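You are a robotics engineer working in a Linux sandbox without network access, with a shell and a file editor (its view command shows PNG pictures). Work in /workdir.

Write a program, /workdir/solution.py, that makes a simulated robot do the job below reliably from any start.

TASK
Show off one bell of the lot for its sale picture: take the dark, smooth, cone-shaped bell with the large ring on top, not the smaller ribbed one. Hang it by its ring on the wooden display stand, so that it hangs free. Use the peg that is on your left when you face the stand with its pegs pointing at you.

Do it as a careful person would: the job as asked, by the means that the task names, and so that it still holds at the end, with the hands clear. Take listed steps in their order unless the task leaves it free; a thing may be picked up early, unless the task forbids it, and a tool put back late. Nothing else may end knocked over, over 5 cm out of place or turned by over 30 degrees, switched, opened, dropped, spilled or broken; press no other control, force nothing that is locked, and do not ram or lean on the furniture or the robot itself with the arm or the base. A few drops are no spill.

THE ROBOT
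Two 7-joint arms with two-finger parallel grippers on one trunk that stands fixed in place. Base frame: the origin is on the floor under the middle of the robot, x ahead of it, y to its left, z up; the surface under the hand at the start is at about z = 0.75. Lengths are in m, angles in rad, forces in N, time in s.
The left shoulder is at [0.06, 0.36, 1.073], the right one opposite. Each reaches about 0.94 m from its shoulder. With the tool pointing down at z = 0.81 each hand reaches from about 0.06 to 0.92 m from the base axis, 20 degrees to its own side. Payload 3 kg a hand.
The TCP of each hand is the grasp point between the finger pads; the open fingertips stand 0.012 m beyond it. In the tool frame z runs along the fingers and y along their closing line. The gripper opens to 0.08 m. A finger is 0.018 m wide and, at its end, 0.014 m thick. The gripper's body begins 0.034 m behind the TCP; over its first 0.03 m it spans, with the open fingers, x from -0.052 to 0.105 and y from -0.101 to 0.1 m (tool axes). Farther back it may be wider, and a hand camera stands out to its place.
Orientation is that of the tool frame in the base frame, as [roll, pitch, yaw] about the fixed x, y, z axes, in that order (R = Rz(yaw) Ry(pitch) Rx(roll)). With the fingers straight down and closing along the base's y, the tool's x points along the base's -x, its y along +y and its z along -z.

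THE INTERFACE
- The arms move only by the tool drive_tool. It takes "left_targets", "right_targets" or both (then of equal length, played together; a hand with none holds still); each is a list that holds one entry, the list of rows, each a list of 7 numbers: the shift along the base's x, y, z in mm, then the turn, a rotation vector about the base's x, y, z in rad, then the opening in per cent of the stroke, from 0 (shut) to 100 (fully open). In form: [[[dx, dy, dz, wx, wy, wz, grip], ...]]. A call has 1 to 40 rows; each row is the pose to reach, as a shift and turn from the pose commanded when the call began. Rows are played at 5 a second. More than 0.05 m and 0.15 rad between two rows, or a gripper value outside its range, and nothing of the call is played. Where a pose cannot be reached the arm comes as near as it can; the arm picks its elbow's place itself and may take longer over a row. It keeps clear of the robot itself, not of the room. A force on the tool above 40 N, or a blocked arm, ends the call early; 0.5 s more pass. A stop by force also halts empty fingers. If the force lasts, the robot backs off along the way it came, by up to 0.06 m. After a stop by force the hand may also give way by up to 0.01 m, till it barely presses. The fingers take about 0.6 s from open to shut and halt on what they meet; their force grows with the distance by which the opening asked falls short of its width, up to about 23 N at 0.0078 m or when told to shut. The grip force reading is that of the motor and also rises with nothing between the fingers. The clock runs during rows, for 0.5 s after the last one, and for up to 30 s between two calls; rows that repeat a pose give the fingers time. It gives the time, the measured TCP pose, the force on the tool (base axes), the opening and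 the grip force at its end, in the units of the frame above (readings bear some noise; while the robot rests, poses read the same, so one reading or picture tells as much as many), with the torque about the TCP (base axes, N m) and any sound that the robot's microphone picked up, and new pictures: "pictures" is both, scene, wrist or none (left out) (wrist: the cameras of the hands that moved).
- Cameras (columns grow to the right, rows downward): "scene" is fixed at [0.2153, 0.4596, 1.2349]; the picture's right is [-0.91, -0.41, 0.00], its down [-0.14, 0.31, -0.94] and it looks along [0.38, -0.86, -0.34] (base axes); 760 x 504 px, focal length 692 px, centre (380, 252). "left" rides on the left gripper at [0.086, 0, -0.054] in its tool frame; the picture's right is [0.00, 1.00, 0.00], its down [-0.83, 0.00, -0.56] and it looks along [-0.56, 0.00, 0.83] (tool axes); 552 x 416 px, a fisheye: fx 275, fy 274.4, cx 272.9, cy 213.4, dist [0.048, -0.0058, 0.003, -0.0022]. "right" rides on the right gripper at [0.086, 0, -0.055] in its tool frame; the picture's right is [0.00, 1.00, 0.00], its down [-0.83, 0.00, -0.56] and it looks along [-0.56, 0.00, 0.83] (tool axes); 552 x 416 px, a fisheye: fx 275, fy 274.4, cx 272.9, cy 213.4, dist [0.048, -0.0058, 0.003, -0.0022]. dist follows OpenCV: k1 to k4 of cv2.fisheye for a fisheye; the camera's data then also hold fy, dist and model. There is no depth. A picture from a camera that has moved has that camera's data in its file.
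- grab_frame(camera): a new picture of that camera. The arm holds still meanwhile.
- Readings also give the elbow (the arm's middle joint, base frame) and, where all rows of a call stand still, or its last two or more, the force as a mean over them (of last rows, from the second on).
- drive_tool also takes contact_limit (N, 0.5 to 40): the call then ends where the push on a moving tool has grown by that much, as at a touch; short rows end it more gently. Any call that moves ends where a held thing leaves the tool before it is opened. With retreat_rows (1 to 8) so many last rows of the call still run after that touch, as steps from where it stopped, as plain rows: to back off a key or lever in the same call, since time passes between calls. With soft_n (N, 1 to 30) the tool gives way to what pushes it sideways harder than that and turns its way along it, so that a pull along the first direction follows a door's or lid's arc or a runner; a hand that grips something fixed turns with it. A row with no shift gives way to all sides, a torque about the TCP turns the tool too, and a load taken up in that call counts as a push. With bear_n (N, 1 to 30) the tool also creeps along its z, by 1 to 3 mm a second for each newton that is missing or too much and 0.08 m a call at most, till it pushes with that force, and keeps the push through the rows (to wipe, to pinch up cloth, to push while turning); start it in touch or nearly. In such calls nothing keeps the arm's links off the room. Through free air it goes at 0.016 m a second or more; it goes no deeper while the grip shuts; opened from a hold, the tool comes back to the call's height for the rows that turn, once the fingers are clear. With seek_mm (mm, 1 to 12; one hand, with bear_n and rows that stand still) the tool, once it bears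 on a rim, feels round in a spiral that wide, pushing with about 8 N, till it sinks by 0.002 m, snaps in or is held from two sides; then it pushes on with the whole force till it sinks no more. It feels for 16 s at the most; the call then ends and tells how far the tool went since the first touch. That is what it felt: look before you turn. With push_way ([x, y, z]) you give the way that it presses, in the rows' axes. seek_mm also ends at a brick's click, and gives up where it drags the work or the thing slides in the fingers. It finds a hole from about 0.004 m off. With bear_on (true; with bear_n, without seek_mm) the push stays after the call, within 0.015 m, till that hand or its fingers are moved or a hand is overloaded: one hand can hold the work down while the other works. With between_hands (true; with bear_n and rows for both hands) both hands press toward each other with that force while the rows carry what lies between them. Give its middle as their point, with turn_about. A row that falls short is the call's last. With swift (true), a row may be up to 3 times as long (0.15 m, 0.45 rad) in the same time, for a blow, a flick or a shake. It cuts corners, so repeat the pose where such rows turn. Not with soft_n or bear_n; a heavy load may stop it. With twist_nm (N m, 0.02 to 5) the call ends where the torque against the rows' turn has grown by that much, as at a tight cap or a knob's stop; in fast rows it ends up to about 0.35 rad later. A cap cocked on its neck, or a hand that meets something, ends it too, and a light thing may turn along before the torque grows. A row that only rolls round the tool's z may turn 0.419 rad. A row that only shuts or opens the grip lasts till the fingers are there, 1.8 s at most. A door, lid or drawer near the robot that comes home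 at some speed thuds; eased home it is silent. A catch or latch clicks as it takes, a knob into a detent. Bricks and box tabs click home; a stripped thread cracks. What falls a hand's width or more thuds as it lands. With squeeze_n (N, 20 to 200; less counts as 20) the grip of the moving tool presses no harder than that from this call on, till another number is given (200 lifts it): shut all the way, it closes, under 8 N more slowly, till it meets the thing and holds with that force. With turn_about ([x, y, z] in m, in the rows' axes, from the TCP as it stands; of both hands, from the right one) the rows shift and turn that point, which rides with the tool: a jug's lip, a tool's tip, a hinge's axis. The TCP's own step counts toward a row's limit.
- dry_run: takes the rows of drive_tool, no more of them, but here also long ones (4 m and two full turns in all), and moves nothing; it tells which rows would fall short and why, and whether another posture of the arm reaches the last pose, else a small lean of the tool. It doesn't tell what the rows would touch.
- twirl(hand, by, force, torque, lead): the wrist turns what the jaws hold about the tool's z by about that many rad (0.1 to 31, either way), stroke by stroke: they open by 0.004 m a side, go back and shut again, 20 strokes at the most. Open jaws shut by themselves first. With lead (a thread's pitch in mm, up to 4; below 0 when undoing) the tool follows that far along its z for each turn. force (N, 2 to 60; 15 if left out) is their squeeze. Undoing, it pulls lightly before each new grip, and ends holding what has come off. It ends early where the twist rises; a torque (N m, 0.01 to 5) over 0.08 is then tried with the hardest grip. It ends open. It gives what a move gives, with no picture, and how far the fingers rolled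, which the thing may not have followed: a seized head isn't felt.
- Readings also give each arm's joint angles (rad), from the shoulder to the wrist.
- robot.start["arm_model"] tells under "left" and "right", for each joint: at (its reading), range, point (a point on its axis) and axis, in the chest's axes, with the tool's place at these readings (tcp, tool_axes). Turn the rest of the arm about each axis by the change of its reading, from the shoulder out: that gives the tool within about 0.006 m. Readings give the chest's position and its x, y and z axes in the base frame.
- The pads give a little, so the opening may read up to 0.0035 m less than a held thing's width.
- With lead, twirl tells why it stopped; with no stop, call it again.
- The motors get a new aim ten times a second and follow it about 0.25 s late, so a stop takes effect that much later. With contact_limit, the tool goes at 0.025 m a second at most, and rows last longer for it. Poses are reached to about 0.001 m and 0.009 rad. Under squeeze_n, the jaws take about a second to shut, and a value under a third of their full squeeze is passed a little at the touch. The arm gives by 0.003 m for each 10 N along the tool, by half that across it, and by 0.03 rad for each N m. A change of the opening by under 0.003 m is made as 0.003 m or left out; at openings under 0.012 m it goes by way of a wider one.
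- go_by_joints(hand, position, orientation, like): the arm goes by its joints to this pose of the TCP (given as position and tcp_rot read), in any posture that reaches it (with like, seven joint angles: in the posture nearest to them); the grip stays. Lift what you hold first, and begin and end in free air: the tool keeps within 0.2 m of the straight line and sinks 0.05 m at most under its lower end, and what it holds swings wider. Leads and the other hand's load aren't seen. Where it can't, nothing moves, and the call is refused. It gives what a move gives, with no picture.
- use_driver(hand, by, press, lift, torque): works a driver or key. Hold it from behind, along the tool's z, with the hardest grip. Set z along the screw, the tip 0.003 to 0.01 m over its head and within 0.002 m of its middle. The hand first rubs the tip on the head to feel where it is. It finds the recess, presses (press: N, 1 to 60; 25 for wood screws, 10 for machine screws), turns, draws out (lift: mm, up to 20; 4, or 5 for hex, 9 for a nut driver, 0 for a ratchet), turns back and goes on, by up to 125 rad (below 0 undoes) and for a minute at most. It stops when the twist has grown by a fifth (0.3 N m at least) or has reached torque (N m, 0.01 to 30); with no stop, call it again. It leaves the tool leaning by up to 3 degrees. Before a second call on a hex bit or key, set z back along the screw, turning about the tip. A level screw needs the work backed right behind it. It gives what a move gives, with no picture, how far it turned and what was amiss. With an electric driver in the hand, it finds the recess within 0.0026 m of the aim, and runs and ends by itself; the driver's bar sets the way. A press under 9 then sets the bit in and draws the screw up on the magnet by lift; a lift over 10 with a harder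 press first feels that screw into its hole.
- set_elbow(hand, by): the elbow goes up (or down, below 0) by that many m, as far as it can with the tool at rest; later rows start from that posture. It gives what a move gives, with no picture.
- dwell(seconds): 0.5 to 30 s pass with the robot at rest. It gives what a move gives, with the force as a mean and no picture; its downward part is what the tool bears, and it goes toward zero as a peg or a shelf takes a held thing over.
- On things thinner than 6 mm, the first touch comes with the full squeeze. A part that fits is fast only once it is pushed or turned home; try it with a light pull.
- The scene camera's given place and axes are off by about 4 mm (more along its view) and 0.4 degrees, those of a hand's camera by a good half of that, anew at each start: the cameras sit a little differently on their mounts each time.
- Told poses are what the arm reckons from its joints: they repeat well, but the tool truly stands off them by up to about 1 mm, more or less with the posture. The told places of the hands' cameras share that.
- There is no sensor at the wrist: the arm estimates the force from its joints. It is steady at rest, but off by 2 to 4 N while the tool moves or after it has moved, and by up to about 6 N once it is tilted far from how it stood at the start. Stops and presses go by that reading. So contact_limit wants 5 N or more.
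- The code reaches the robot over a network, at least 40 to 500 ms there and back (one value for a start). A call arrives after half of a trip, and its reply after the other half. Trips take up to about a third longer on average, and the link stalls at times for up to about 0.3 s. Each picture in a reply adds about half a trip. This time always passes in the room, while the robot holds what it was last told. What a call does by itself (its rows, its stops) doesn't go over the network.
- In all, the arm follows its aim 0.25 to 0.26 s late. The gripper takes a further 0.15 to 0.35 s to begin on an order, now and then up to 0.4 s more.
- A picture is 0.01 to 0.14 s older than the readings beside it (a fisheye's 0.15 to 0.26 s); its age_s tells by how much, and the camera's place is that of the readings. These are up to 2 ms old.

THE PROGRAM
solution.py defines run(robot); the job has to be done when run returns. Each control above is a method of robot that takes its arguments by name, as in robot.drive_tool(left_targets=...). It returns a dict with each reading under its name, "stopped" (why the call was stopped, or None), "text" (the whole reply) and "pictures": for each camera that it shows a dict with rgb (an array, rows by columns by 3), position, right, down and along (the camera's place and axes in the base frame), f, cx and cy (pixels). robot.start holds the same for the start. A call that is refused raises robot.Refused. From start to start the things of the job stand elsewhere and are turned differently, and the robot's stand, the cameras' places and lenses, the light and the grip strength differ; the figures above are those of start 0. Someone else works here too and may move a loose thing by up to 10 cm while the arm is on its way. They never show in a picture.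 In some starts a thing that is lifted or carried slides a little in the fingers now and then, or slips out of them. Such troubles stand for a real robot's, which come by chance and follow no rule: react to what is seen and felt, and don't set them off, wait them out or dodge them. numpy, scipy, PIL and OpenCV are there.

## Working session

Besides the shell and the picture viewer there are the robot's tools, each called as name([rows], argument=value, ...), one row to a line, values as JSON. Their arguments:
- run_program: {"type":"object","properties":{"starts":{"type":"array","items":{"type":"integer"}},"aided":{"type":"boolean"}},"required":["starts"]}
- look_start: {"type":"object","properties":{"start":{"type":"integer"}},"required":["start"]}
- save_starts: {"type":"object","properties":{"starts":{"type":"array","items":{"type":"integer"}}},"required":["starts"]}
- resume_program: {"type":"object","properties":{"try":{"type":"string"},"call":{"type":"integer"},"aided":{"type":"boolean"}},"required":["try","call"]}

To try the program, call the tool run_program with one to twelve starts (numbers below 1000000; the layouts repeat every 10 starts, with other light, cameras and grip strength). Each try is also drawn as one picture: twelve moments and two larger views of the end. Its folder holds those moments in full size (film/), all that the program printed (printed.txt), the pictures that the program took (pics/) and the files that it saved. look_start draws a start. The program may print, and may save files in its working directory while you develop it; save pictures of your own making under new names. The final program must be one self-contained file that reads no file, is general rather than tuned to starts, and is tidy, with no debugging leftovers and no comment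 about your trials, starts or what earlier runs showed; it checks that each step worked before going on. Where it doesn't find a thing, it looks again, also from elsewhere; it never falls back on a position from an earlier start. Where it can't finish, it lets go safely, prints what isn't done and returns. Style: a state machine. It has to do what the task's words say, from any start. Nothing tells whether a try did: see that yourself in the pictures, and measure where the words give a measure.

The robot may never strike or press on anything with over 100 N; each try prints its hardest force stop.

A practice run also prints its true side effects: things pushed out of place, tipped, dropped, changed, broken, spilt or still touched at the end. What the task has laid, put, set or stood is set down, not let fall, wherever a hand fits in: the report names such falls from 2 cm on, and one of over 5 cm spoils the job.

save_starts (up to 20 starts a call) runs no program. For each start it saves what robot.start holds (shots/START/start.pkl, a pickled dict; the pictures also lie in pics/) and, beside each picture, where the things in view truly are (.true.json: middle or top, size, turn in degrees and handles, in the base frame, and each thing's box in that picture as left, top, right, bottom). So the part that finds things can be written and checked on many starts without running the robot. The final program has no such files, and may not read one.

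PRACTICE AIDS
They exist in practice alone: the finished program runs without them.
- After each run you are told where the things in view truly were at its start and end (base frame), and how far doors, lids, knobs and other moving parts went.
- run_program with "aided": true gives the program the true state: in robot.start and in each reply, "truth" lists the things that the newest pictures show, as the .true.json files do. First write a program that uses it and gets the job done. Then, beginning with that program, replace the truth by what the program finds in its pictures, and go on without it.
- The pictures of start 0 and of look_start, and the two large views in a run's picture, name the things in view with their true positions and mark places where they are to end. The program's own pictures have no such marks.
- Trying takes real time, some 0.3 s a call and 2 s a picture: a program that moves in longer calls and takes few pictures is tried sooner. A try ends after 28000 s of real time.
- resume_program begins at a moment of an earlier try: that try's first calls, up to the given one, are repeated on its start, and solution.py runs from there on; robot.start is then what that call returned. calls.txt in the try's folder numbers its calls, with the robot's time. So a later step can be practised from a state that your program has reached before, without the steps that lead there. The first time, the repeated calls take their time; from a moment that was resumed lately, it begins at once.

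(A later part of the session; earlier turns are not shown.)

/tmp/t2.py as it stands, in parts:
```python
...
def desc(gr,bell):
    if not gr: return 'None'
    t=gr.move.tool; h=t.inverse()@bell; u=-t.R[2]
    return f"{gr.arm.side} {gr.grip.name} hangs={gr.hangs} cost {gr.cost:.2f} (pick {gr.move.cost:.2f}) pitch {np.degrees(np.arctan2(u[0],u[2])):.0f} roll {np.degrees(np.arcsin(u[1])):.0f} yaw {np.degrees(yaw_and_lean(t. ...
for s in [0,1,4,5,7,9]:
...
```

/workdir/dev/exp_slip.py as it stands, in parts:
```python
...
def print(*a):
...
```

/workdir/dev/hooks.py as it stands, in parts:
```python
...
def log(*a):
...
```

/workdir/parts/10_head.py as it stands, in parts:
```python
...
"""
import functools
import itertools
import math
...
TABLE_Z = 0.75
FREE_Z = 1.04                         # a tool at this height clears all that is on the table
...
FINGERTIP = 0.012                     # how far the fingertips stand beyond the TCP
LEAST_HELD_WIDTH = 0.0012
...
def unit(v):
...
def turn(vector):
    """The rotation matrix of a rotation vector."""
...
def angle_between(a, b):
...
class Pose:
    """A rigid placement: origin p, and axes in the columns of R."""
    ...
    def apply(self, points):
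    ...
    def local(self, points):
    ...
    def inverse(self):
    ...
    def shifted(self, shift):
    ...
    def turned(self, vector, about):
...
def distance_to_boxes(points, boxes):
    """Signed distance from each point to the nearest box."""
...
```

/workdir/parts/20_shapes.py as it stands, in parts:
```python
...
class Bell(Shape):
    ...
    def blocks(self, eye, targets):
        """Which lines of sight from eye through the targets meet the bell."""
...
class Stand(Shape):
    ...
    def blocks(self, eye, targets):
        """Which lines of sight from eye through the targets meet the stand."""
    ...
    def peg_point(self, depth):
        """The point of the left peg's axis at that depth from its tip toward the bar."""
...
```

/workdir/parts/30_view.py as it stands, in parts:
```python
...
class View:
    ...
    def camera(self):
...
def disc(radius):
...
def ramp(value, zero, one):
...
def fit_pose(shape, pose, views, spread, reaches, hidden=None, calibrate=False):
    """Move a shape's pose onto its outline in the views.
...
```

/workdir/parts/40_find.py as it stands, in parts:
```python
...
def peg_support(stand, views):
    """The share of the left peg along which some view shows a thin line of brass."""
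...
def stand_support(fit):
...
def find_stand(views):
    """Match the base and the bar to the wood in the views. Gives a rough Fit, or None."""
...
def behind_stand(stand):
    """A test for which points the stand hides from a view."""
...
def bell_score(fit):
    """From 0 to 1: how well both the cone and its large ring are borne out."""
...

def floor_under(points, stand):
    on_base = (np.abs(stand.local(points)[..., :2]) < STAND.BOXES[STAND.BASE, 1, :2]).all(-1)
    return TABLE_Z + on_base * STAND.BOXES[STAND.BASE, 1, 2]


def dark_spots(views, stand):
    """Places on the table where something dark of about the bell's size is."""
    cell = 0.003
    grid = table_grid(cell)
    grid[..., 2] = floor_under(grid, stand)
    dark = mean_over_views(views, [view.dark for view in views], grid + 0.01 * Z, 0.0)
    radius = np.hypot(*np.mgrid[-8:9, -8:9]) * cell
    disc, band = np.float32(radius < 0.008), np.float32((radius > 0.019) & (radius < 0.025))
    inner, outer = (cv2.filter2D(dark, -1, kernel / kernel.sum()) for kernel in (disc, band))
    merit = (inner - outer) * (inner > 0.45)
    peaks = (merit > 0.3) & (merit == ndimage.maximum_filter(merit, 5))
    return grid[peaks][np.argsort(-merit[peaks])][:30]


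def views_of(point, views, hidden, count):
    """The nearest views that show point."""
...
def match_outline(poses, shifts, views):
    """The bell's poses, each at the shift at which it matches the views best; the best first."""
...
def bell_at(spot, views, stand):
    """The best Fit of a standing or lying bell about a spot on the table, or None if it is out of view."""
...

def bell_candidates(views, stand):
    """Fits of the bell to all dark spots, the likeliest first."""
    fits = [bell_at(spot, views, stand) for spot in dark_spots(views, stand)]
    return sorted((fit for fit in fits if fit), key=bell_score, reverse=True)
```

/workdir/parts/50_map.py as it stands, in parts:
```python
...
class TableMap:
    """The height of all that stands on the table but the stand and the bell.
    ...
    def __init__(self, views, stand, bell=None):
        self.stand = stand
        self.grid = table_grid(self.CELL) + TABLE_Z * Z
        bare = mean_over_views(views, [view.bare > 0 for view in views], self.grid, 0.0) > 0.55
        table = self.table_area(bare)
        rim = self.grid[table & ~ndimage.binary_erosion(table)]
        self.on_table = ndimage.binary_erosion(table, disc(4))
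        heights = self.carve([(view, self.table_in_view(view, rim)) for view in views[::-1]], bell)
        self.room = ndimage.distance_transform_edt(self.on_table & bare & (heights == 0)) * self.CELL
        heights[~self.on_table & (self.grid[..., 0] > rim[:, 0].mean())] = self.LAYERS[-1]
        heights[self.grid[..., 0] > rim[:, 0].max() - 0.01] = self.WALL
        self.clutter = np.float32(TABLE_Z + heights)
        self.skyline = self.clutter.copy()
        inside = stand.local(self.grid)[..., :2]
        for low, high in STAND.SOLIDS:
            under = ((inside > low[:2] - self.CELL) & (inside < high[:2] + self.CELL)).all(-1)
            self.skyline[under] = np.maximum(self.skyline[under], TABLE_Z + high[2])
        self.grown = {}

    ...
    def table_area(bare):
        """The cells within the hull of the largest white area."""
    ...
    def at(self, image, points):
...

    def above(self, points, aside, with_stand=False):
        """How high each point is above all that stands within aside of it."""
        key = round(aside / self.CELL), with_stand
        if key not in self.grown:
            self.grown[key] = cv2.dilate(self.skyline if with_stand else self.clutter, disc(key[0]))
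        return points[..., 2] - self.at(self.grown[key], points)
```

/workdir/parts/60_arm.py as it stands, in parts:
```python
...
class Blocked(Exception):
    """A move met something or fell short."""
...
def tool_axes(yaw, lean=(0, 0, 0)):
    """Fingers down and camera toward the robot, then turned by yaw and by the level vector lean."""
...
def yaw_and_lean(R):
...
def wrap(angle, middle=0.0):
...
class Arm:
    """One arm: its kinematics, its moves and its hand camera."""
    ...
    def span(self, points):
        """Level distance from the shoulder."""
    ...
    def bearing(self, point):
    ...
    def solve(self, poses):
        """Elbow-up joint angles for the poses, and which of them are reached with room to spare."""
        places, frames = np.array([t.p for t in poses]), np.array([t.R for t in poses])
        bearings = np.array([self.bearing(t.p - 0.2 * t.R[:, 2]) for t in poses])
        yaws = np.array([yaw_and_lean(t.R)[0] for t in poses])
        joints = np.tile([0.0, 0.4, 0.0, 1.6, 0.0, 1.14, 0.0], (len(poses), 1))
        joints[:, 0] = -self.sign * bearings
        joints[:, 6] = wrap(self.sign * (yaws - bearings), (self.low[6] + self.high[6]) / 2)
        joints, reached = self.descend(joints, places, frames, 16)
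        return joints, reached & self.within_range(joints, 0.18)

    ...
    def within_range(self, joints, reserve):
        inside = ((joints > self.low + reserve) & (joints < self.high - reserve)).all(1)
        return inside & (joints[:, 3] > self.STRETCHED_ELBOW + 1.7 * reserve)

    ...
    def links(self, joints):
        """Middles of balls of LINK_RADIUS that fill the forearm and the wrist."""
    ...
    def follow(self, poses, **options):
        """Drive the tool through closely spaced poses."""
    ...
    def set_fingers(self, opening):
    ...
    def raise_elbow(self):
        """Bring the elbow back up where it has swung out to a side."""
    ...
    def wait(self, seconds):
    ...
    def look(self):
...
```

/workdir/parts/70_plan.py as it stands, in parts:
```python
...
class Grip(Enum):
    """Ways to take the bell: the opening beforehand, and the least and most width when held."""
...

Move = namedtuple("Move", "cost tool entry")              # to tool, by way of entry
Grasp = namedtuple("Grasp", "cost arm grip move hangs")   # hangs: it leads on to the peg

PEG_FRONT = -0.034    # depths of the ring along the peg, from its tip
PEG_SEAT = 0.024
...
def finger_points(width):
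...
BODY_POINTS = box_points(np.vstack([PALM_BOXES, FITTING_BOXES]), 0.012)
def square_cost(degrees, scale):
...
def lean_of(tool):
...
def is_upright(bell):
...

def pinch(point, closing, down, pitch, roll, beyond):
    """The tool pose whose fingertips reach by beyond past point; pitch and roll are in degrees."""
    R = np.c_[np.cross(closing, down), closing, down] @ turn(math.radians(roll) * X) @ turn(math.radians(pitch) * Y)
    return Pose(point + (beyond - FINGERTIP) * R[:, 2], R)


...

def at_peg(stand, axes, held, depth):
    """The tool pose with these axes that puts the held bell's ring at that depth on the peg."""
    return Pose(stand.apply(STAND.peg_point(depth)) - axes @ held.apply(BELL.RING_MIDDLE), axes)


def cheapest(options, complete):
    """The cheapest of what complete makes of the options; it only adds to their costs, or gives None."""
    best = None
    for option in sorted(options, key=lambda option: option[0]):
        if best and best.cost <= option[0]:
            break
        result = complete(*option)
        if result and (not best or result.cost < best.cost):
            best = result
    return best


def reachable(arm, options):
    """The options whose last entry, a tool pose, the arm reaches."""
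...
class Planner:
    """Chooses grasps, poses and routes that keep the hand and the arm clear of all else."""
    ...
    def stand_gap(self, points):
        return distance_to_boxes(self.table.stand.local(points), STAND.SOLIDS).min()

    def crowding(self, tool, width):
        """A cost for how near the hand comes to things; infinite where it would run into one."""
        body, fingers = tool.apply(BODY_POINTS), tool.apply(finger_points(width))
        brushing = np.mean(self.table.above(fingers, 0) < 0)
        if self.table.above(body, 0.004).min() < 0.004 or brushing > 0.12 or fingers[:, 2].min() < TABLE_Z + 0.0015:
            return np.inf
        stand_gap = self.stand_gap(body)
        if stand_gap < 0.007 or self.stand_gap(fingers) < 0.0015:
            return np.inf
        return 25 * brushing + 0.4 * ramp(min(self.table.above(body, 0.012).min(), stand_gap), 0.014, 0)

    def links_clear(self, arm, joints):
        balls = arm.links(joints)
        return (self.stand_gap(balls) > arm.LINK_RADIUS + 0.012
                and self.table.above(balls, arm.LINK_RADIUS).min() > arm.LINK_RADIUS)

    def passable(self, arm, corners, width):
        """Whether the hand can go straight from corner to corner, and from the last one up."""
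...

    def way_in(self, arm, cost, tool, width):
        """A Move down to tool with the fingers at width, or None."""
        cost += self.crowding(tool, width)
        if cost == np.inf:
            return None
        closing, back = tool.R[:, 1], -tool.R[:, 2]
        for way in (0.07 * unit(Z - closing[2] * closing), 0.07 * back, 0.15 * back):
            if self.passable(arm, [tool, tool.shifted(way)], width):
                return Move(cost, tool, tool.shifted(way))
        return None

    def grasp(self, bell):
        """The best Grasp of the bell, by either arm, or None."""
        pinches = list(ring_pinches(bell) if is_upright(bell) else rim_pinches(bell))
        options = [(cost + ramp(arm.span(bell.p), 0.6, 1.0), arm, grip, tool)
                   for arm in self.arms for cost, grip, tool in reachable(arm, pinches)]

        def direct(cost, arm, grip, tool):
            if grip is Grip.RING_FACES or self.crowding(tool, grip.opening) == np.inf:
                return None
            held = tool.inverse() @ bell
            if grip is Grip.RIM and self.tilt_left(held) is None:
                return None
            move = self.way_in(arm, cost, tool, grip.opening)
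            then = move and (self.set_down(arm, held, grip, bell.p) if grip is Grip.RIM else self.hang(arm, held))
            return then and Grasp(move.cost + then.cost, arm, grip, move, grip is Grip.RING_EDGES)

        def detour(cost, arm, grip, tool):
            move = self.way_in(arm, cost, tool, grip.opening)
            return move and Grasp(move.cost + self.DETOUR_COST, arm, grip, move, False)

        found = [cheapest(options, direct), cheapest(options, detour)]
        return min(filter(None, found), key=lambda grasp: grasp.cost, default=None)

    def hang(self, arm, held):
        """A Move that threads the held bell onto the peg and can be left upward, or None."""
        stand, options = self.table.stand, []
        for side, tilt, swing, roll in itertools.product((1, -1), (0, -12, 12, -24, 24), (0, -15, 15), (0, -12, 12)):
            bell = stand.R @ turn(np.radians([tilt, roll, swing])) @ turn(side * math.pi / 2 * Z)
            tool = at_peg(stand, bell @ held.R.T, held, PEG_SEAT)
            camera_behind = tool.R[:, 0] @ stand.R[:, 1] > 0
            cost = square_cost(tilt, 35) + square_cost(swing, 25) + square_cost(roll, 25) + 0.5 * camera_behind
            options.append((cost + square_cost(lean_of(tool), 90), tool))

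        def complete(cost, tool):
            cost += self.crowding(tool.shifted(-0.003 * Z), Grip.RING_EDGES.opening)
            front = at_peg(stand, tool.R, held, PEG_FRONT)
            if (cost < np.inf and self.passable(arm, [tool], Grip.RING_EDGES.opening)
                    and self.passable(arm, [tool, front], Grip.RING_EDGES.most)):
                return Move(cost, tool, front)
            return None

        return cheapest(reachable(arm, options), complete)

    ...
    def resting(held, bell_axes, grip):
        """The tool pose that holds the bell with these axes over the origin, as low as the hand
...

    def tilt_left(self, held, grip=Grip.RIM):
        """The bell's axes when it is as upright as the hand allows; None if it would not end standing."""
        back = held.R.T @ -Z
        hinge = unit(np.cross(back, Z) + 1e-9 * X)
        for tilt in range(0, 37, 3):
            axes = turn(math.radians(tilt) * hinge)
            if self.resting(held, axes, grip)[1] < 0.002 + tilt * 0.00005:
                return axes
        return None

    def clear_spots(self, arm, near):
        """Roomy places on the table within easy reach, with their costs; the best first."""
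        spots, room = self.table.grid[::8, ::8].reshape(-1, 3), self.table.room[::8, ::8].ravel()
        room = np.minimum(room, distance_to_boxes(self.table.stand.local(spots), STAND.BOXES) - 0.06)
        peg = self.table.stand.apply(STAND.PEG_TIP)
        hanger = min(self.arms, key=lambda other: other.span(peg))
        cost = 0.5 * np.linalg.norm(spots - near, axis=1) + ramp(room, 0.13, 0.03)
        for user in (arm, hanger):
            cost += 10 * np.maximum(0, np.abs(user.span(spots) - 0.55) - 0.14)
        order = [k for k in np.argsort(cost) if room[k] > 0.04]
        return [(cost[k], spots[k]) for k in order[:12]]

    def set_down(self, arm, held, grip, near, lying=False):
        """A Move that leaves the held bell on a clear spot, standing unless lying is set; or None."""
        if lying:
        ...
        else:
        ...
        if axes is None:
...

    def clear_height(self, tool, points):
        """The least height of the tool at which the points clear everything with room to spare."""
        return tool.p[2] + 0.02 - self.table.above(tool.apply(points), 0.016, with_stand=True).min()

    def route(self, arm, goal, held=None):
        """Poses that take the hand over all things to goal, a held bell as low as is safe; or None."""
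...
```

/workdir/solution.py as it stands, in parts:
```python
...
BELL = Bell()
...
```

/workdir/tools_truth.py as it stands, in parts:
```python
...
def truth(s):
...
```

```bash
cd /workdir && python - <<'E'
p='/workdir/parts/50_map.py'; s=open(p).read()
s=s.replace('''        self.clutter = np.float32(TABLE_Z + heights)
        self.skyline = self.clutter.copy()
''','''        self.clutter = np.float32(np.where(heights > 0, TABLE_Z + heights, 0))
        self.skyline = np.float32(TABLE_Z + heights)
''')
s=s.replace('''    def above(self, points, aside, with_stand=False):
        """How high each point is above all that stands within aside of it."""
        key = round(aside / self.CELL), with_stand
        if key not in self.grown:
            self.grown[key] = cv2.dilate(self.skyline if with_stand else self.clutter, disc(key[0]))''','''    def above(self, points, aside, everything=False):
        """How high each point is above the clutter within aside of it, or above the stand and the table too."""
        key = round(aside / self.CELL), everything
        if key not in self.grown:
            self.grown[key] = cv2.dilate(self.skyline if everything else self.clutter, disc(key[0]))''')
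open(p,'w').write(s)
p='/workdir/parts/60_arm.py'; s=open(p).read()
s=s.replace("self.STRETCHED_ELBOW + 1.7 * reserve","self.STRETCHED_ELBOW + reserve").replace("self.within_range(joints, 0.18)","self.within_range(joints, 0.17)").replace("frames, 16)","frames, 18)")
open(p,'w').write(s)
p='/workdir/parts/70_plan.py'; s=open(p).read()
s=s.replace("with_stand=True","everything=True")
a=s.index('def pinch('); b=s.index('def at_peg')
s=s[:a]+'''def pinch(point, closing, down, pitch, roll, beyond, aside=0.0):
    """The tool pose whose fingertips reach by beyond past point; pitch and roll are in degrees."""
    R = np.array([np.cross(closing, down), closing, down]).T
    R = R @ turn(math.radians(roll) * X) @ turn(math.radians(pitch) * Y)
    return Pose(point + R @ [aside, 0, beyond - FINGERTIP], R)


def ring_pinches(bell):
    """(cost, grip, tool pose) for a standing bell. A rolled finger must stay short of the cone."""
    ring, down = bell.apply(BELL.RING_MIDDLE), -bell.R[:, 2]
    edge_on = [(0, 0.014), (0, 0.009), (12, 0.013), (-12, 0.013), (22, 0.009), (-22, 0.009), (30, 0.007), (-30, 0.007)]
    face_on = [(0, 0.008), (12, 0.007), (-12, 0.007)]
    turns = [(Grip.RING_EDGES, a, square_cost(a, 22), edge_on) for a in (0, -8, 8, -16, 16)]
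    turns += [(Grip.RING_FACES, 90 + a, square_cost(a, 70), face_on) for a in range(-60, 61, 15)]
    for (grip, yaw, cost, rolls), flip, pitch in itertools.product(turns, (1, -1), range(-30, 51, 5)):
        closing = flip * bell.R @ turn(math.radians(yaw) * Z) @ Y
        for roll, beyond in rolls:
            extra = square_cost(pitch, 50) + square_cost(roll, 40) + 60 * (0.014 - beyond)
            yield cost + extra, grip, pinch(ring, closing, down, pitch, roll, beyond)


def rim_pinches(bell):
    """(cost, grip, tool pose) for a lying bell."""
    rim, axis = bell.apply(BELL.RIM_MIDDLE), bell.R[:, 2]
    holds = [(0.009, 0.0), (0.007, 0.0), (0.007, 0.003), (0.007, -0.003)]
    for flip, roll, pitch, (beyond, aside) in itertools.product((1, -1), (0, -15, 15, -30, 30), range(-27, 55, 3),
                                                                holds):
        closing = flip * turn(math.radians(roll) * axis) @ unit(np.cross(Z, axis))
        tool = pinch(rim, closing, unit(closing * closing[2] - Z), pitch, 0, beyond, aside)
        yield square_cost(roll, 40) + square_cost(pitch, 120) + 30 * (0.009 - beyond + abs(aside)), Grip.RIM, tool


'''+s[b:]
a=s.index('    def crowding('); b=s.index('    def links_clear')
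s=s[:a]+'''    def crowding(self, tool, width):
        """A cost for how near the hand comes to things; infinite where it would run into one."""
        body, fingers = tool.apply(BODY_POINTS), tool.apply(finger_points(width))
        if self.table.above(body, 0.004, everything=False).min() < 0.003 or body[:, 2].min() < TABLE_Z + 0.004:
            return np.inf
        brushing = np.mean(self.table.above(fingers, 0) < 0)
        if brushing > 0.12 or fingers[:, 2].min() < TABLE_Z + 0.0015:
            return np.inf
        body_gap = self.stand_gap(body)
        if body_gap < 0.007 or self.stand_gap(fingers) < 0.0015:
            return np.inf
        near = sum(ramp(self.table.above(body, aside).min(), 0.012, 0) for aside in (0.008, 0.012, 0.016))
        return 25 * brushing + 0.2 * near + 0.5 * ramp(body_gap, 0.016, 0.007)

'''.replace(", everything=False","")+s[b:]
s=s.replace('''        return distance_to_boxes(self.table.stand.local(points), STAND.SOLIDS).min()
''','''        points = self.table.stand.local(points)
        return distance_to_boxes(points[np.hypot(points[:, 0], points[:, 1]) < 0.17], STAND.SOLIDS).min(initial=1)
''')
s=s.replace('''                and self.table.above(balls, arm.LINK_RADIUS).min() > arm.LINK_RADIUS)''','''                and self.table.above(balls, arm.LINK_RADIUS).min() > arm.LINK_RADIUS
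                and balls[..., 2].min() > TABLE_Z + arm.LINK_RADIUS + 0.01)''')
s=s.replace("        balls = arm.links(joints)\n","        balls = arm.links(joints).reshape(-1, 3)\n")
a=s.index('    def way_in('); b=s.index('    def hang(')
s=s[:a]+'''    def way_in(self, arm, cost, tool, width):
        """A Move down to tool with the fingers at width, or None."""
        closing, back = tool.R[:, 1], -tool.R[:, 2]
        for way in (0.07 * unit(Z - closing[2] * closing), 0.07 * back, 0.15 * back):
            if self.passable(arm, [tool, tool.shifted(way)], width):
                return Move(cost, tool, tool.shifted(way))
        return None

    def grasp(self, bell, shunned=()):
        """The best Grasp of the bell by either arm, or None; it keeps off the shunned tool poses."""
        options = []
        for cost, grip, tool in (ring_pinches if is_upright(bell) else rim_pinches)(bell):
            cost += sum(np.abs(tool.p - other.p).max() < 0.015 and np.abs(tool.R - other.R).max() < 0.2
                        for other in shunned)
            options.append((cost + self.crowding(tool, grip.opening), grip, tool))
        options = [option for option in options if option[0] < np.inf]
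        options = [(cost + ramp(arm.span(bell.p), 0.6, 1.0), arm, grip, tool)
                   for arm in self.arms for cost, grip, tool in reachable(arm, options)]
        hang_costs = {}

        def to_hang(cost, arm, grip, tool):
            held = tool.inverse() @ bell
            key = arm, tuple(np.round(held.R[:, 2], 2))
            if key not in hang_costs:
                hang = self.hang(arm, held)
                hang_costs[key] = hang and hang.cost
            move = hang_costs[key] is not None and self.way_in(arm, cost, tool, grip.opening)
            return move and Grasp(cost + hang_costs[key], arm, grip, move, Goal.HANG)

        def to_set_down(goal, cost, arm, grip, tool):
            move = self.way_in(arm, cost, tool, grip.opening)
            if move and self.set_down(arm, tool.inverse() @ bell, grip, tool, goal):
                return Grasp(cost, arm, grip, move, goal)
            return None

        detours = [(cost + self.DETOUR_COST, *rest) for cost, *rest in options]
        if is_upright(bell):
            found = [cheapest([option for option in options if option[2] is Grip.RING_EDGES], to_hang),
                     cheapest(detours, functools.partial(to_set_down, Goal.STAND))]
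        else:
            righting = [(cost + self.tilt_cost(tool.inverse() @ bell, grip), arm, grip, tool)
                        for cost, arm, grip, tool in options if angle_between(-tool.R[:, 2], bell.R[:, 2]) < 1.6]
            found = [cheapest(righting, functools.partial(to_set_down, Goal.STAND)),
                     cheapest(detours, functools.partial(to_set_down, Goal.LIE))]
        return min(filter(None, found), key=lambda grasp: grasp.cost, default=None)

'''+s[b:]
a=s.index('    def tilt_left('); b=s.index('    def clear_spots')
s=s[:a]+'''    def nearly_upright(self, held, grip):
        """The bell's axes when it is as upright as the hand allows; None if it would not end standing."""
        hinge = unit(np.cross(held.R.T @ -Z, Z))
        for tilt in np.radians(np.arange(0, 37, 2)):
            if self.resting(held, turn(tilt * hinge), grip)[1] < 0.002:
                return turn(tilt * hinge)
        return None

    def tilt_cost(self, held, grip):
        axes = self.nearly_upright(held, grip)
        return np.inf if axes is None else ramp(math.degrees(angle_between(axes[:, 2], Z)), 20, 38)

'''+s[b:]
a=s.index('    def set_down('); b=s.index('    def clear_height')
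s=s[:a]+'''    def set_down(self, arm, held, grip, tool, goal):
        """A Move from tool that leaves the held bell standing or lying on a clear spot, or None."""
        if goal is Goal.STAND:
            axes = self.nearly_upright(held, grip)
        else:
            axis = held.R[:, 2]
            across = unit(axis * axis[2] - Z)
            up = math.cos(BELL.LYING_TILT) * axis + math.sin(BELL.LYING_TILT) * across
            axes = turn(unit(np.cross(up, Z)) * angle_between(up, Z)) @ held.R
        if axes is None:
            return None
        rest = self.resting(held, axes, grip)[0]
        unturned = yaw_and_lean(tool.R)[0] - yaw_and_lean(rest.R)[0]
        options = []
        for cost, spot in self.clear_spots(arm, tool.p):
            for spin in np.radians(np.arange(-150, 181, 30)):
                pose = Pose(spot, turn((unturned + spin) * Z)) @ rest
                options.append((cost + 0.05 * abs(spin) + self.crowding(pose, grip.opening), pose))
        return cheapest(reachable(arm, options), lambda cost, pose: self.way_in(arm, cost, pose, grip.opening))

'''+s[b:]
s=s.replace('''Move = namedtuple("Move", "cost tool entry")              # to tool, by way of entry
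Grasp = namedtuple("Grasp", "cost arm grip move hangs")   # hangs: it leads on to the peg
''','''class Goal(Enum):
    """What a grasp is for: the peg, or a clear spot from which a better grasp can be had."""

    HANG, STAND, LIE = auto(), auto(), auto()


Move = namedtuple("Move", "cost tool entry")    # to the pose tool, by way of the pose entry
Grasp = namedtuple("Grasp", "cost arm grip move goal")
''')
s=s.replace('''        if best and best.cost <= option[0]:
            break''','''        if option[0] >= (best.cost if best else np.inf):
            break''')
s=s.replace('''            options.append((cost + square_cost(lean_of(tool), 90), tool))

        def complete(cost, tool):
            cost += self.crowding(tool.shifted(-0.003 * Z), Grip.RING_EDGES.opening)
            front = at_peg(stand, tool.R, held, PEG_FRONT)
            if (cost < np.inf and self.passable(arm, [tool], Grip.RING_EDGES.opening)
                    and self.passable(arm, [tool, front], Grip.RING_EDGES.most)):''','''            cost += square_cost(lean_of(tool), 90) + self.crowding(tool.shifted(-0.003 * Z), Grip.RING_EDGES.opening)
            options.append((cost, tool))

        def complete(cost, tool):
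            front = at_peg(stand, tool.R, held, PEG_FRONT)
            if self.passable(arm, [tool], Grip.RING_EDGES.opening) and self.passable(arm, [tool, front], 0.014):''')
open(p,'w').write(s)
E
cat > parts/80_job.py <<'E'
# ------------------------------------------------------------ state machine

class State(Enum):
    SURVEY = auto()      # find the stand
    SEARCH = auto()      # find the bell
    PLAN = auto()        # choose how to take it
    GRASP = auto()
    CARRY = auto()       # to the front of the peg
    THREAD = auto()
    RELEASE = auto()
    VERIFY = auto()      # see that it hangs
    SET_DOWN = auto()    # on a clear spot, to take it again in a better way
    RECOVER = auto()     # after a slip or a stop
    DONE = auto()
    GIVE_UP = auto()


class Job:
    """Each state is a method that does one step, checks it and names the next state."""

    MOST_STEPS = 250
    MOST_SETBACKS = 5    # in a row, without the bell having been lifted
    SURE = 0.70          # scores of fits: enough to know a thing by, and to follow a known one
    PLAUSIBLE = 0.45
    # Tool poses for overviews by the left arm, as x, y, z and yaw; the right arm mirrors them.
    OVERVIEWS = ([(0.36, 0.42, 1.12, 0.1), (0.36, 0.08, 1.12, -0.2), (0.64, -0.02, 1.06, -0.2), (0.70, 0.34, 1.06, -0.3)],
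                 [(0.62, 0.45, 1.06, -1.4), (0.74, 0.12, 1.06, 1.2), (0.50, 0.00, 1.08, -1.3), (0.42, 0.25, 1.08, -2.6)])

    def __init__(self, robot):
        self.robot = robot
        readings = dict(robot.start)
        self.arms = [Arm(robot, side, readings) for side in ("left", "right")]
        self.arm = self.arms[0]
        self.views = []          # those that the map is carved from
        self.fresh = []          # those taken since the bell last moved
        self.stand = None
        self.bell = None         # where it was last seen
        self.planner = None
        self.grasp = None
        self.held = None         # the bell's pose in the tool frame
        self.hang = None
        self.way_out = None      # a pose from which the hand can rise, while it is close among things
        self.shunned = []
        self.setbacks = 0
        self.trouble = "too many attempts"

    def run(self):
        steps = {State.SURVEY: self.survey, State.SEARCH: self.search, State.PLAN: self.plan,
                 State.GRASP: self.take, State.CARRY: self.carry, State.THREAD: self.thread,
                 State.RELEASE: self.release, State.VERIFY: self.verify, State.SET_DOWN: self.set_down,
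                 State.RECOVER: self.recover}
        state = State.SURVEY
        for _ in range(self.MOST_STEPS):
            if state not in steps or self.setbacks >= self.MOST_SETBACKS:
                break
            try:
                state = steps[state]()
            except Dropped:
                state = State.RECOVER
            except (Blocked, self.robot.Refused) as stop:
                state = self.setback(str(stop), State.RECOVER)
        self.finish(state is State.DONE)

    def setback(self, trouble, state):
        self.trouble = trouble
        self.setbacks += 1
        return state

    # ---- getting about

    def travel(self, goal):
        """Take the working hand to goal, over whatever is on the table."""
        arm = self.arm
        if self.planner is None:
            height = max(FREE_Z, goal.p[2], arm.pose.p[2])
            for pose in (arm.pose, goal):
                if np.abs(arm.pose.p - [*pose.p[:2], height]).max() > 0.005:
                    arm.move(Pose([*pose.p[:2], height], pose.R))
            arm.move(goal)
            return
        path = self.planner.route(arm, goal, self.held)
        if path is None:
            arm.raise_elbow()
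            path = self.planner.route(arm, goal, self.held)
        if path is None:
            raise Blocked("there is no clear way for the arm")
        arm.follow(path)

    def withdraw(self):
        if self.way_out is not None:
            way_out, self.way_out = self.way_out, None
            self.arm.move(way_out, 0.015)

    def use(self, arm):
        """Make arm the working one, with the other at rest and its own camera calibrated."""
        if arm is not self.arm:
            self.travel(self.arm.rest)
            self.arm = arm
        if self.stand is not None and not arm.calibrated:
            self.calibrate()

    def look_from(self, poses):
        """Take a picture from each of the poses that can be got to."""
        views = []
        for pose in itertools.compress(poses, self.arm.solve(poses)[1]):
            if self.planner is None or self.planner.route(self.arm, pose) is not None:
                self.travel(pose)
                views.append(self.arm.look())
        self.views = self.views[-24:] + views
        self.fresh = self.fresh[-8:] + views
        return views

    def overview(self, number):
        sign = self.arm.sign
        return self.look_from([Pose([x, sign * y, z], tool_axes(sign * yaw)) for x, y, z, yaw in self.OVERVIEWS[number]])

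    def look_round(self, point, height, turns, back=0.0):
        """Look down at point from several sides, from height or as much higher as the things there need."""
        arm, poses = self.arm, []
        for yaw in arm.bearing(point) + np.array(turns):
            place = np.r_[point[:2], height] - back * turn(yaw * Z) @ X
            place -= max(0, arm.span(place) - 0.775) * turn(arm.bearing(place) * Z) @ X
            pose = Pose(place, tool_axes(yaw))
            if self.planner is not None:
                pose.p[2] = max(height, self.planner.hover_height(arm, pose))
            poses.append(pose)
        return self.look_from(poses)

    def remap(self, bell=None):
        self.planner = Planner(self.arms, TableMap(self.views, self.stand, bell))

    # ---- the stand

    def calibrate(self):
        """Fit the stand, and with it the mount of the working hand's camera."""
        earlier = [view for view in self.fresh if view.mount is self.arm.mount]
        views = self.look_round(self.stand.p, FREE_Z, (-1.3, 0, 1.3), back=0.06)
        rough = find_stand(views)
        if rough is not None:
            before = self.arm.mount.copy()
            level = Pose([*rough.pose.p[:2], TABLE_Z], turn(math.atan2(rough.pose.R[1, 0], rough.pose.R[0, 0]) * Z))
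            fit = fit_pose(STAND, level, views + earlier, [0.01, 0.01, 0.0004, 0.001, 0.001, 0.1], (12, 8, 5, 3, 2, 2),
                           calibrate=not self.arm.calibrated)
            if stand_support(fit) > self.SURE and peg_support(fit.pose, views) > self.PLAUSIBLE:
                self.stand, self.arm.calibrated = fit.pose, True
                self.remap()
                return
            self.arm.mount[:] = before
        self.stand = self.planner = None
        raise Blocked("the stand with its pegs could not be made out")

    def survey(self):
        for arm in self.arms:
            self.arm = arm
            self.travel(arm.rest)
        self.arm = self.arms[0]
        self.fresh = []
        for number, arm in itertools.product(range(len(self.OVERVIEWS)), self.arms[::-1 if self.setbacks % 2 else 1]):
            self.use(arm)
            self.overview(number)
            fit = find_stand(self.fresh)
            if fit is not None and stand_support(fit) > self.PLAUSIBLE:
                self.stand = fit.pose
                self.calibrate()
                return State.SEARCH
        return self.setback("the display stand was not found", State.SURVEY)

    def stand_in(self, view):
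        """The stand as this view from nearby shows it, or None if it is not where it was."""
        def hidden(_, points):
            bell = view.tool @ self.held
            return BELL.blocks(bell.local(view.camera.p), bell.local(points))

        fit = fit_pose(STAND, self.stand, [view], [0.003, 0.003, 0.001, 0.003, 0.003, 0.02], (8, 5, 3, 2),
                       hidden if self.held is not None else None)
        return fit.pose if stand_support(fit) > self.PLAUSIBLE else None

    # ---- the bell

    def inspect(self, rough):
        """Look closely at what may be the bell, with the arm that is nearer to it."""
        spot = rough.pose.apply(BELL.BODY_MIDDLE)
        self.use(min(self.arms, key=lambda arm: arm.span(spot) - 0.06 * (arm is self.arm)))
        views = self.look_round(spot, TABLE_Z + 0.15, (1.5, 0, -1.5))
        spot[2] = floor_under(spot, self.stand)
        return bell_at(spot, views, self.stand)

    def search_rounds(self):
        """Look from ever more places; after each look, tell how good a match is worth a closer one."""
        if not self.fresh and self.bell is not None:
            self.look_round(self.bell.p, FREE_Z, (1.0, -1.0), back=0.05)
        yield 0.72
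        arms = sorted(self.arms, key=lambda arm: arm is not self.arm)
        for number, least in enumerate((0.62, self.PLAUSIBLE)):
            for arm in arms:
                self.use(arm)
                self.overview(number)
                yield least

    def search(self):
        others = []
        for least in self.search_rounds():
            candidates = [fit for fit in bell_candidates(self.fresh, self.planner.table) if bell_score(fit) > least
                          and all(np.linalg.norm(fit.pose.p - other) > 0.012 for other in others)]
            for rough in candidates[:3]:
                fit = self.inspect(rough)
                if fit is not None and bell_score(fit) > self.SURE:
                    self.bell = fit.pose
                    return State.PLAN
                others.append(rough.pose.p)
            if self.hanging_bell(self.fresh) is not None:
                return State.VERIFY
        self.fresh = []
        return self.setback("the bell with the large ring was not found", State.SEARCH)

    def plan(self):
        for turns in ((), (2.4, 0.8, -0.8, -2.4)):
            if turns:
                self.look_round(self.bell.p, TABLE_Z + 0.13, turns, back=0.05)
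            self.remap(self.bell)
            self.grasp = self.planner.grasp(self.bell, self.shunned)
            if self.grasp is not None:
                return State.GRASP
        self.fresh = []
        return self.setback("the hand cannot get at the bell", State.SEARCH)

    def bell_in_hand(self, view):
        """The held bell's pose in the tool frame, allowing for a slide in the fingers; or None."""
        bell = view.tool @ self.held
        guesses = [bell.turned(swing * view.tool.R[:, 1], view.tool.p).shifted(-slide * Z)
                   for slide in (0, 0.004, 0.008) for swing in (0, -0.25, 0.25)]
        fits = [fit_pose(BELL, guess, [view], [0.003] * 3 + [0.15] * 3, (9, 6, 4, 3, 2)) for guess in guesses]
        fit = max(fits, key=held_score)
        return view.tool.inverse() @ fit.pose if held_score(fit) > self.PLAUSIBLE else None

    def check_hold(self):
        """Measure how the bell sits in the fingers. Gives the view, and whether the hold is good."""
        view, grip = self.arm.look(), self.grasp.grip
        held = self.bell_in_hand(view)
        if held is not None:
            self.held = held
        return view, held is not None and grip.least < self.arm.width < grip.most

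    def take(self):
        _, arm, grip, move, goal = self.grasp
        self.use(arm)
        arm.opening = grip.opening
        self.travel(move.entry)
        self.fresh = []
        bell, hidden = self.bell, behind_stand(self.stand)
        way, tool = move.entry.p - move.tool.p, move.tool
        self.way_out = move.entry
        self.shunned.append(tool)
        for distance in (np.linalg.norm(way), 0.03, 0.012, 0.0):
            arm.move(tool.shifted(distance * unit(way)), 0.01, contact_limit=10)
            fit = fit_pose(BELL, bell, [arm.look()], [0.002, 0.002, 0.0005, 0.02, 0.02, 0.08], (8, 5, 3, 2), hidden)
            shift = fit.pose.apply(BELL.BODY_MIDDLE) - self.bell.apply(BELL.BODY_MIDDLE)
            if held_score(fit) < self.PLAUSIBLE or np.linalg.norm(shift) > 0.005:
                self.withdraw()
                return self.setback("the bell kept moving away", State.SEARCH)
            bell, tool = fit.pose, move.tool.shifted(shift * [1, 1, 0])
        arm.set_fingers(0.0)
        if not LEAST_HELD_WIDTH < arm.width < grip.most:
            return self.setback("the fingers did not get hold of the bell", State.RECOVER)
        self.held = arm.pose.inverse() @ bell
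        self.held.p[1] -= self.held.apply(BELL.RIM_MIDDLE if grip is Grip.RIM else BELL.RING_MIDDLE)[1]
        if grip is Grip.RING_FACES or arm.width < 0.007:
            self.held = face_on(self.held)
        arm.holding = True
        arm.move(arm.pose.shifted(0.015 * unit(way)), 0.005)
        good = self.check_hold()[1]
        self.withdraw()
        if good:
            self.shunned.pop()
            self.setbacks = 0
        else:
            self.setback("the fingers did not get a good hold of the bell", None)
        return State.CARRY if good and goal is Goal.HANG else State.SET_DOWN

    def set_down(self):
        arm, grip = self.arm, self.grasp.grip
        goals = [Goal.LIE] if self.grasp.goal is Goal.LIE else [Goal.STAND, Goal.LIE]
        for _ in range(3):
            moves = (self.planner.set_down(arm, self.held, grip, arm.pose, goal) for goal in goals)
            move = next(filter(None, moves), None)
            if move is None:
                raise Blocked("there is no clear spot to set the bell down on")
            planned = self.held
            self.travel(move.tool.shifted(0.3 * (move.entry.p - move.tool.p)))
            self.check_hold()
            if np.linalg.norm(self.held.apply(BELL.BODY_MIDDLE) - planned.apply(BELL.BODY_MIDDLE)) < 0.002:
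                break
        self.way_out = move.entry
        with contextlib.suppress(Blocked):    # a touch on the table ends the way down
            arm.move(move.tool, 0.005, contact_limit=7)
        self.let_go(grip.opening)
        self.withdraw()
        return State.SEARCH

    def let_go(self, opening):
        if self.held is not None:
            self.bell, self.held, self.fresh = self.arm.pose @ self.held, None, []
        self.arm.set_fingers(opening)

    # ---- the peg

    def peg_miss(self, bell):
        """The depth of the bell's ring along the peg, and how far the ring's middle is off the peg's axis."""
        along = unit(STAND.PEG_ROOT - STAND.PEG_TIP)
        ring = self.stand.local(bell.apply(BELL.RING_MIDDLE)) - STAND.PEG_TIP
        return ring @ along, ring - (ring @ along) * along

    def carry(self):
        for _ in range(4):
            self.hang = self.planner.hang(self.arm, self.held)
            if self.hang is None:
                break
            planned = self.held
            self.travel(self.hang.entry)
            view, good = self.check_hold()
            stand = self.stand_in(view)
            if stand is None:
                self.calibrate()
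                continue
            self.stand = stand
            if not good:
                break
            if np.abs(self.held.R - planned.R).max() < 0.2:
                return State.THREAD
        return self.setback("the ring could not be lined up with the peg", State.SET_DOWN)

    def thread(self):
        """Advance in short steps, each aimed and checked by a new picture."""
        arm, axes, threaded = self.arm, self.hang.tool.R, False
        self.way_out = arm.pose
        for depth in (-0.020, -0.008, 0.005, 0.014, PEG_SEAT):
            arm.move(at_peg(self.stand, axes, self.held, depth), 0.004, contact_limit=12)
            view, good = self.check_hold()
            stand = self.stand_in(view)
            if good and stand is not None and np.linalg.norm(stand.p - self.stand.p) < 0.004:
                self.stand = stand if depth < 0 else self.stand
                miss = np.linalg.norm(self.peg_miss(arm.pose @ self.held)[1])
                threaded = depth > 0 and miss < (0.005 if threaded else 0.003)
                if depth < 0 or threaded:
                    continue
            if threaded:
                continue
            self.withdraw()
            return self.setback("the peg did not go through the ring", State.CARRY)
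        return State.RELEASE

    def release(self):
        arm = self.arm
        play = BELL.RING_RADIUS - BELL.WIRE_RADIUS - STAND.PEG_RADIUS
        arm.move(at_peg(self.stand, arm.pose.R, self.held, PEG_SEAT).shifted((0.001 - play) * Z), 0.002)
        self.way_out = arm.pose.shifted(0.055 * Z)
        self.let_go(arm.width + 0.008)
        arm.set_fingers(Grip.RING_EDGES.opening)
        self.withdraw()
        return State.VERIFY

    def hanging_bell(self, views):
        """The Fit of a bell that hangs by its ring on the left peg in these views, or None."""
        play = BELL.RING_RADIUS - BELL.WIRE_RADIUS - STAND.PEG_RADIUS
        hidden = behind_stand(self.stand)
        views = views_of(self.stand.apply(STAND.peg_point(PEG_SEAT) - 0.025 * Z), views, hidden, 3)
        if not views:
            return None
        start = self.stand.apply(STAND.PEG_TIP) - play * Z - BELL.RING_MIDDLE
        poses = [Pose(start, self.stand.R @ turn((math.pi / 2 + swing) * Z)) for swing in (0, -0.5, 0.5)]
        shifts = (STAND.peg_point(np.arange(0, 0.047, 0.002)) - STAND.PEG_TIP) @ self.stand.R.T
        fit = max((fit_pose(BELL, pose, views, [0.002] * 3 + [0.1, 0.1, 0.3], (5, 3, 2), hidden)
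                   for pose in match_outline(poses, shifts, views)), key=held_score)
        depth, miss = self.peg_miss(fit.pose)
        on_peg = depth > 0.001 and np.linalg.norm(miss + play * Z) < 0.004 and is_upright(fit.pose)
        return fit if on_peg and held_score(fit) > 0.55 else None

    def verify(self):
        self.arm.wait(2.0)
        if self.hanging_bell([self.arm.look()]) is not None:
            return State.DONE
        peg = self.stand.apply(STAND.peg_point(PEG_SEAT))
        front = wrap(math.atan2(self.stand.R[1, 1], self.stand.R[0, 1]) - self.arm.bearing(peg))
        views = self.look_round(peg, peg[2] + 0.06, front + np.array([-0.9, 0, 0.9]))
        return State.DONE if self.hanging_bell(views) is not None else State.SEARCH

    # ---- when things go wrong

    def recover(self):
        arm = self.arm
        if self.held is not None and arm.width > LEAST_HELD_WIDTH:
            self.withdraw()
            self.check_hold()
            return State.SET_DOWN
        self.let_go(max(arm.opening, Grip.RING_EDGES.opening))
        self.withdraw()
        arm.wait(1.5)
        self.fresh = []
        return State.SURVEY if self.stand is None else State.SEARCH

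    def finish(self, done):
        """Leave the hand empty and clear of everything, and tell how it went."""
        for step in (self.withdraw, self.lay_aside, lambda: self.travel(self.arm.rest)):
            with contextlib.suppress(Blocked, Dropped, self.robot.Refused):
                step()
        print("The bell hangs by its ring on the left peg." if done
              else f"Not done: the bell does not hang on the left peg, because {self.trouble}.")

    def lay_aside(self):
        if self.held is not None:
            self.set_down()


def run(robot):
    Job(robot).run()
E
python - <<'E'
p='/workdir/parts/10_head.py'; s=open(p).read()
s=s.replace("import functools\n","import contextlib\nimport functools\n"); open(p,'w').write(s)
p='/workdir/parts/40_find.py'; s=open(p).read()
s=s.replace('''def floor_under(''','''def held_score(fit):
    """Like bell_score, for a bell that is known to be near and whose ring may be hidden."""
    return float(fit.support @ fit.seen / max(fit.seen.sum(), 50))


def floor_under(''')
s=s.replace('''def dark_spots(views, stand):''','''def dark_spots(views, table):''').replace("floor_under(grid, stand)","floor_under(grid, table.stand)")
s=s.replace("merit = (inner - outer) * (inner > 0.45)","merit = (inner - outer) * (inner > 0.45) * table.at(table.top, grid)")
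s=s.replace('''def bell_candidates(views, stand):''','''def bell_candidates(views, table):''').replace("bell_at(spot, views, stand) for spot in dark_spots(views, stand)","bell_at(spot, views, table.stand) for spot in dark_spots(views, table)")
open(p,'w').write(s)
p='/workdir/parts/50_map.py'; s=open(p).read()
s=s.replace("table = self.table_area(bare)","self.top = self.table_area(bare)").replace("self.grid[table & ~ndimage.binary_erosion(table)]","self.grid[self.top & ~ndimage.binary_erosion(self.top)]").replace("ndimage.binary_erosion(table, disc(4))","ndimage.binary_erosion(self.top, disc(4))")
open(p,'w').write(s)
p='/workdir/parts/70_plan.py'; s=open(p).read()
s=s.replace('''def at_peg(''','''def face_on(held):
    """How a held bell sits once the fingers have turned its ring flat against them."""
    hole = held.R[:, 0] * math.copysign(1, held.R[1, 0])
    return held.turned(unit(np.cross(hole, Y)) * angle_between(hole, Y), held.apply(BELL.RING_MIDDLE))


def at_peg(''')
s=s.replace('''    def route(self''','''    def hover_height(self, arm, tool):
        """The least height at which the hand and the arm can stay over a place."""
        height = self.clear_height(tool, np.vstack([BODY_POINTS, finger_points(arm.opening)])) + 0.005
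        for height in np.arange(max(height, tool.p[2]), FREE_Z, 0.02):
            if self.links_clear(arm, arm.solve([Pose([*tool.p[:2], height], tool.R)])[0]):
                return height
        return FREE_Z

    def route(self''')
open(p,'w').write(s)
E
cat > dev/trace.py <<'E'


# ===== dev trace =====
def _d(p): return '%s tilt %.0f'%(np.round(p.p*1000,1),math.degrees(angle_between(p.R[:,2],Z)))
def _tr():
    t=REC.truth.get('ring top bell'); return '' if not t else 'TRUE %s y%.0f t%s'%(t['centre'],t['yaw'],t.get('tilt'))
def _wrap(cls,name,after):
    f=getattr(cls,name) if isinstance(cls,type) else cls[name]
    def w(*a,**k):
        t0=_time.process_time()
        try: r=f(*a,**k)
        except Exception as e:
            log('[%d] %s raised %s: %s'%(REC.n,name,type(e).__name__,e)); raise
        m=after(r,*a,**k)
        if m: log('[%d] %s %s (%.1fs)'%(REC.n,name,m,_time.process_time()-t0))
        return r
    if isinstance(cls,type): setattr(cls,name,w)
    else: cls[name]=w
for _n in 'survey search plan take carry thread release verify set_down recover'.split():
    _wrap(Job,_n,lambda r,s: '==> %s t=%.0f %s w=%.4f %s'%(r.name,s.arm.readings['time_s'],s.arm.side,s.arm.width,_tr()))
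_wrap(Job,'setback',lambda r,s,t,st: t)
_wrap(Job,'finish',lambda r,s,d: 'DONE' if d else 'NOT DONE '+s.trouble)
_wrap(Job,'calibrate',lambda r,s: '%s stand %s mount %s'%(s.arm.side,_d(s.stand),np.round(s.arm.mount*1000,1)))
_wrap(Job,'inspect',lambda r,s,ro: 'rough %.2f -> '%bell_score(ro)+('None' if r is None else '%.2f %s %s'%(bell_score(r),np.round(r.support,2),_d(r.pose))))
def _g(r,s,bell,sh=()):
    if not r: return 'None'
    t=r.move.tool; u=-t.R[2]
    return '%s %s %s cost %.2f pick %.2f pitch %.0f roll %.0f yaw %.0f in %s'%(r.arm.side,r.grip.name,r.goal.name,r.cost,r.move.cost,np.degrees(np.arctan2(u[0],u[2])),np.degrees(np.arcsin(u[1])),np.degrees(yaw_and_lean(t.R)[0]),np.round(r.move.entry.p-t.p,2))
_wrap(Planner,'grasp',_g)
def _h(r,s):
    h=s.held; m=s.peg_miss(s.arm.pose@h)
    return 'good=%s ring %s rim %s axis %s hole %s w %.4f'%(r[1],np.round(h.apply(BELL.RING_MIDDLE)*1000,1),np.round(h.apply(BELL.RIM_MIDDLE)*1000,1),np.round(h.R[:,2],2),np.round(h.R[:,0],2),s.arm.width)+(' peg %.1f %s'%(m[0]*1000,np.round(m[1]*1000,1)) if np.linalg.norm(m[1])<.02 else '')
_wrap(Job,'check_hold',_h)
_wrap(Job,'stand_in',lambda r,s,v: 'None' if r is None else ('' if np.linalg.norm(r.apply(STAND.PEG_TIP)-s.stand.apply(STAND.PEG_TIP))<.0007 else 'peg moved %s'%np.round((r.apply(STAND.PEG_TIP)-s.stand.apply(STAND.PEG_TIP))*1000,1)))
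_wrap(Job,'hanging_bell',lambda r,s,v: '' if r is None else '%.2f %s depth %.1f miss %s'%(held_score(r),np.round(r.support,2),s.peg_miss(r.pose)[0]*1000,np.round(s.peg_miss(r.pose)[1]*1000,1)))
E
./build.sh dev/hooks.py dev/trace.py; sed -i 's/hangs={gr.hangs}/{gr.goal.name}/' /tmp/t2.py; python /tmp/t2.py
```

```text
1647 solution.py
0 flower 110.000015
    right RING_EDGES HANG cost 0.40 (pick 0.40) pitch -0 roll -0 yaw 179 ring [ 0.  0. -2.] entry [0.   0.   0.07] 1.0 34 0.1
    None 0.1 None 0.0
    left RIM LIE cost 2.00 (pick 2.00) pitch 3 roll -0 yaw -65 ring [36.483 -0.    12.096] entry [0.   0.   0.07] 1.2 20 0.0
1 flower 110.000015
    left RING_EDGES HANG cost 1.66 (pick 1.52) pitch 25 roll -0 yaw 1 ring [-0.  0. -2.] entry [0.   0.   0.07] 0.7 36 0.1
    None 0.1 None 0.0
    left RIM LIE cost 2.00 (pick 2.00) pitch 3 roll -0 yaw -65 ring [36.483 -0.    12.096] entry [0.   0.   0.07] 1.2 20 0.0
4 flower 110.000015
    None 0.3 None 0.0
    None 0.1 None 0.0
    left RIM LIE cost 2.00 (pick 2.00) pitch 3 roll -0 yaw -65 ring [36.483 -0.    12.096] entry [0.   0.   0.07] 1.1 20 0.0
5 flower 110.000015
    right RING_EDGES HANG cost 0.58 (pick 0.57) pitch -10 roll -0 yaw 140 ring [ 0. -0. -2.] entry [-0.009  0.008  0.069] 1.2 32 0.1
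    right RIM LIE cost 2.52 (pick 2.52) pitch 9 roll -0 yaw 57 ring [-33.795   0.     19.483] entry [-0.006 -0.009  0.069] 0.3 32 0.1
    left RIM LIE cost 2.00 (pick 2.00) pitch 3 roll -0 yaw -65 ring [36.483 -0.    12.096] entry [0.   0.   0.07] 1.0 20 0.0
7 flower 110.000015
    left RING_EDGES HANG cost 0.92 (pick 0.79) pitch 10 roll 12 yaw 9 ring [-0. -0. -1.] entry [-0.002  0.014  0.068] 3.3 36 0.1
    None 0.2 None 0.0
    left RIM LIE cost 2.00 (pick 2.00) pitch 3 roll -0 yaw -65 ring [36.483 -0.    12.096] entry [0.   0.   0.07] 1.2 20 0.0
9 flower 110.000015
    left RING_EDGES HANG cost 1.68 (pick 1.62) pitch 5 roll 22 yaw 10 ring [0. 0. 3.] entry [-0.004  0.026  0.065] 1.7 31 0.1
    None 0.1 None 0.0
    left RIM LIE cost 2.00 (pick 2.00) pitch 3 roll -0 yaw -65 ring [36.483 -0.    12.096] entry [0.   0.   0.07] 1.2 20 0.0
```

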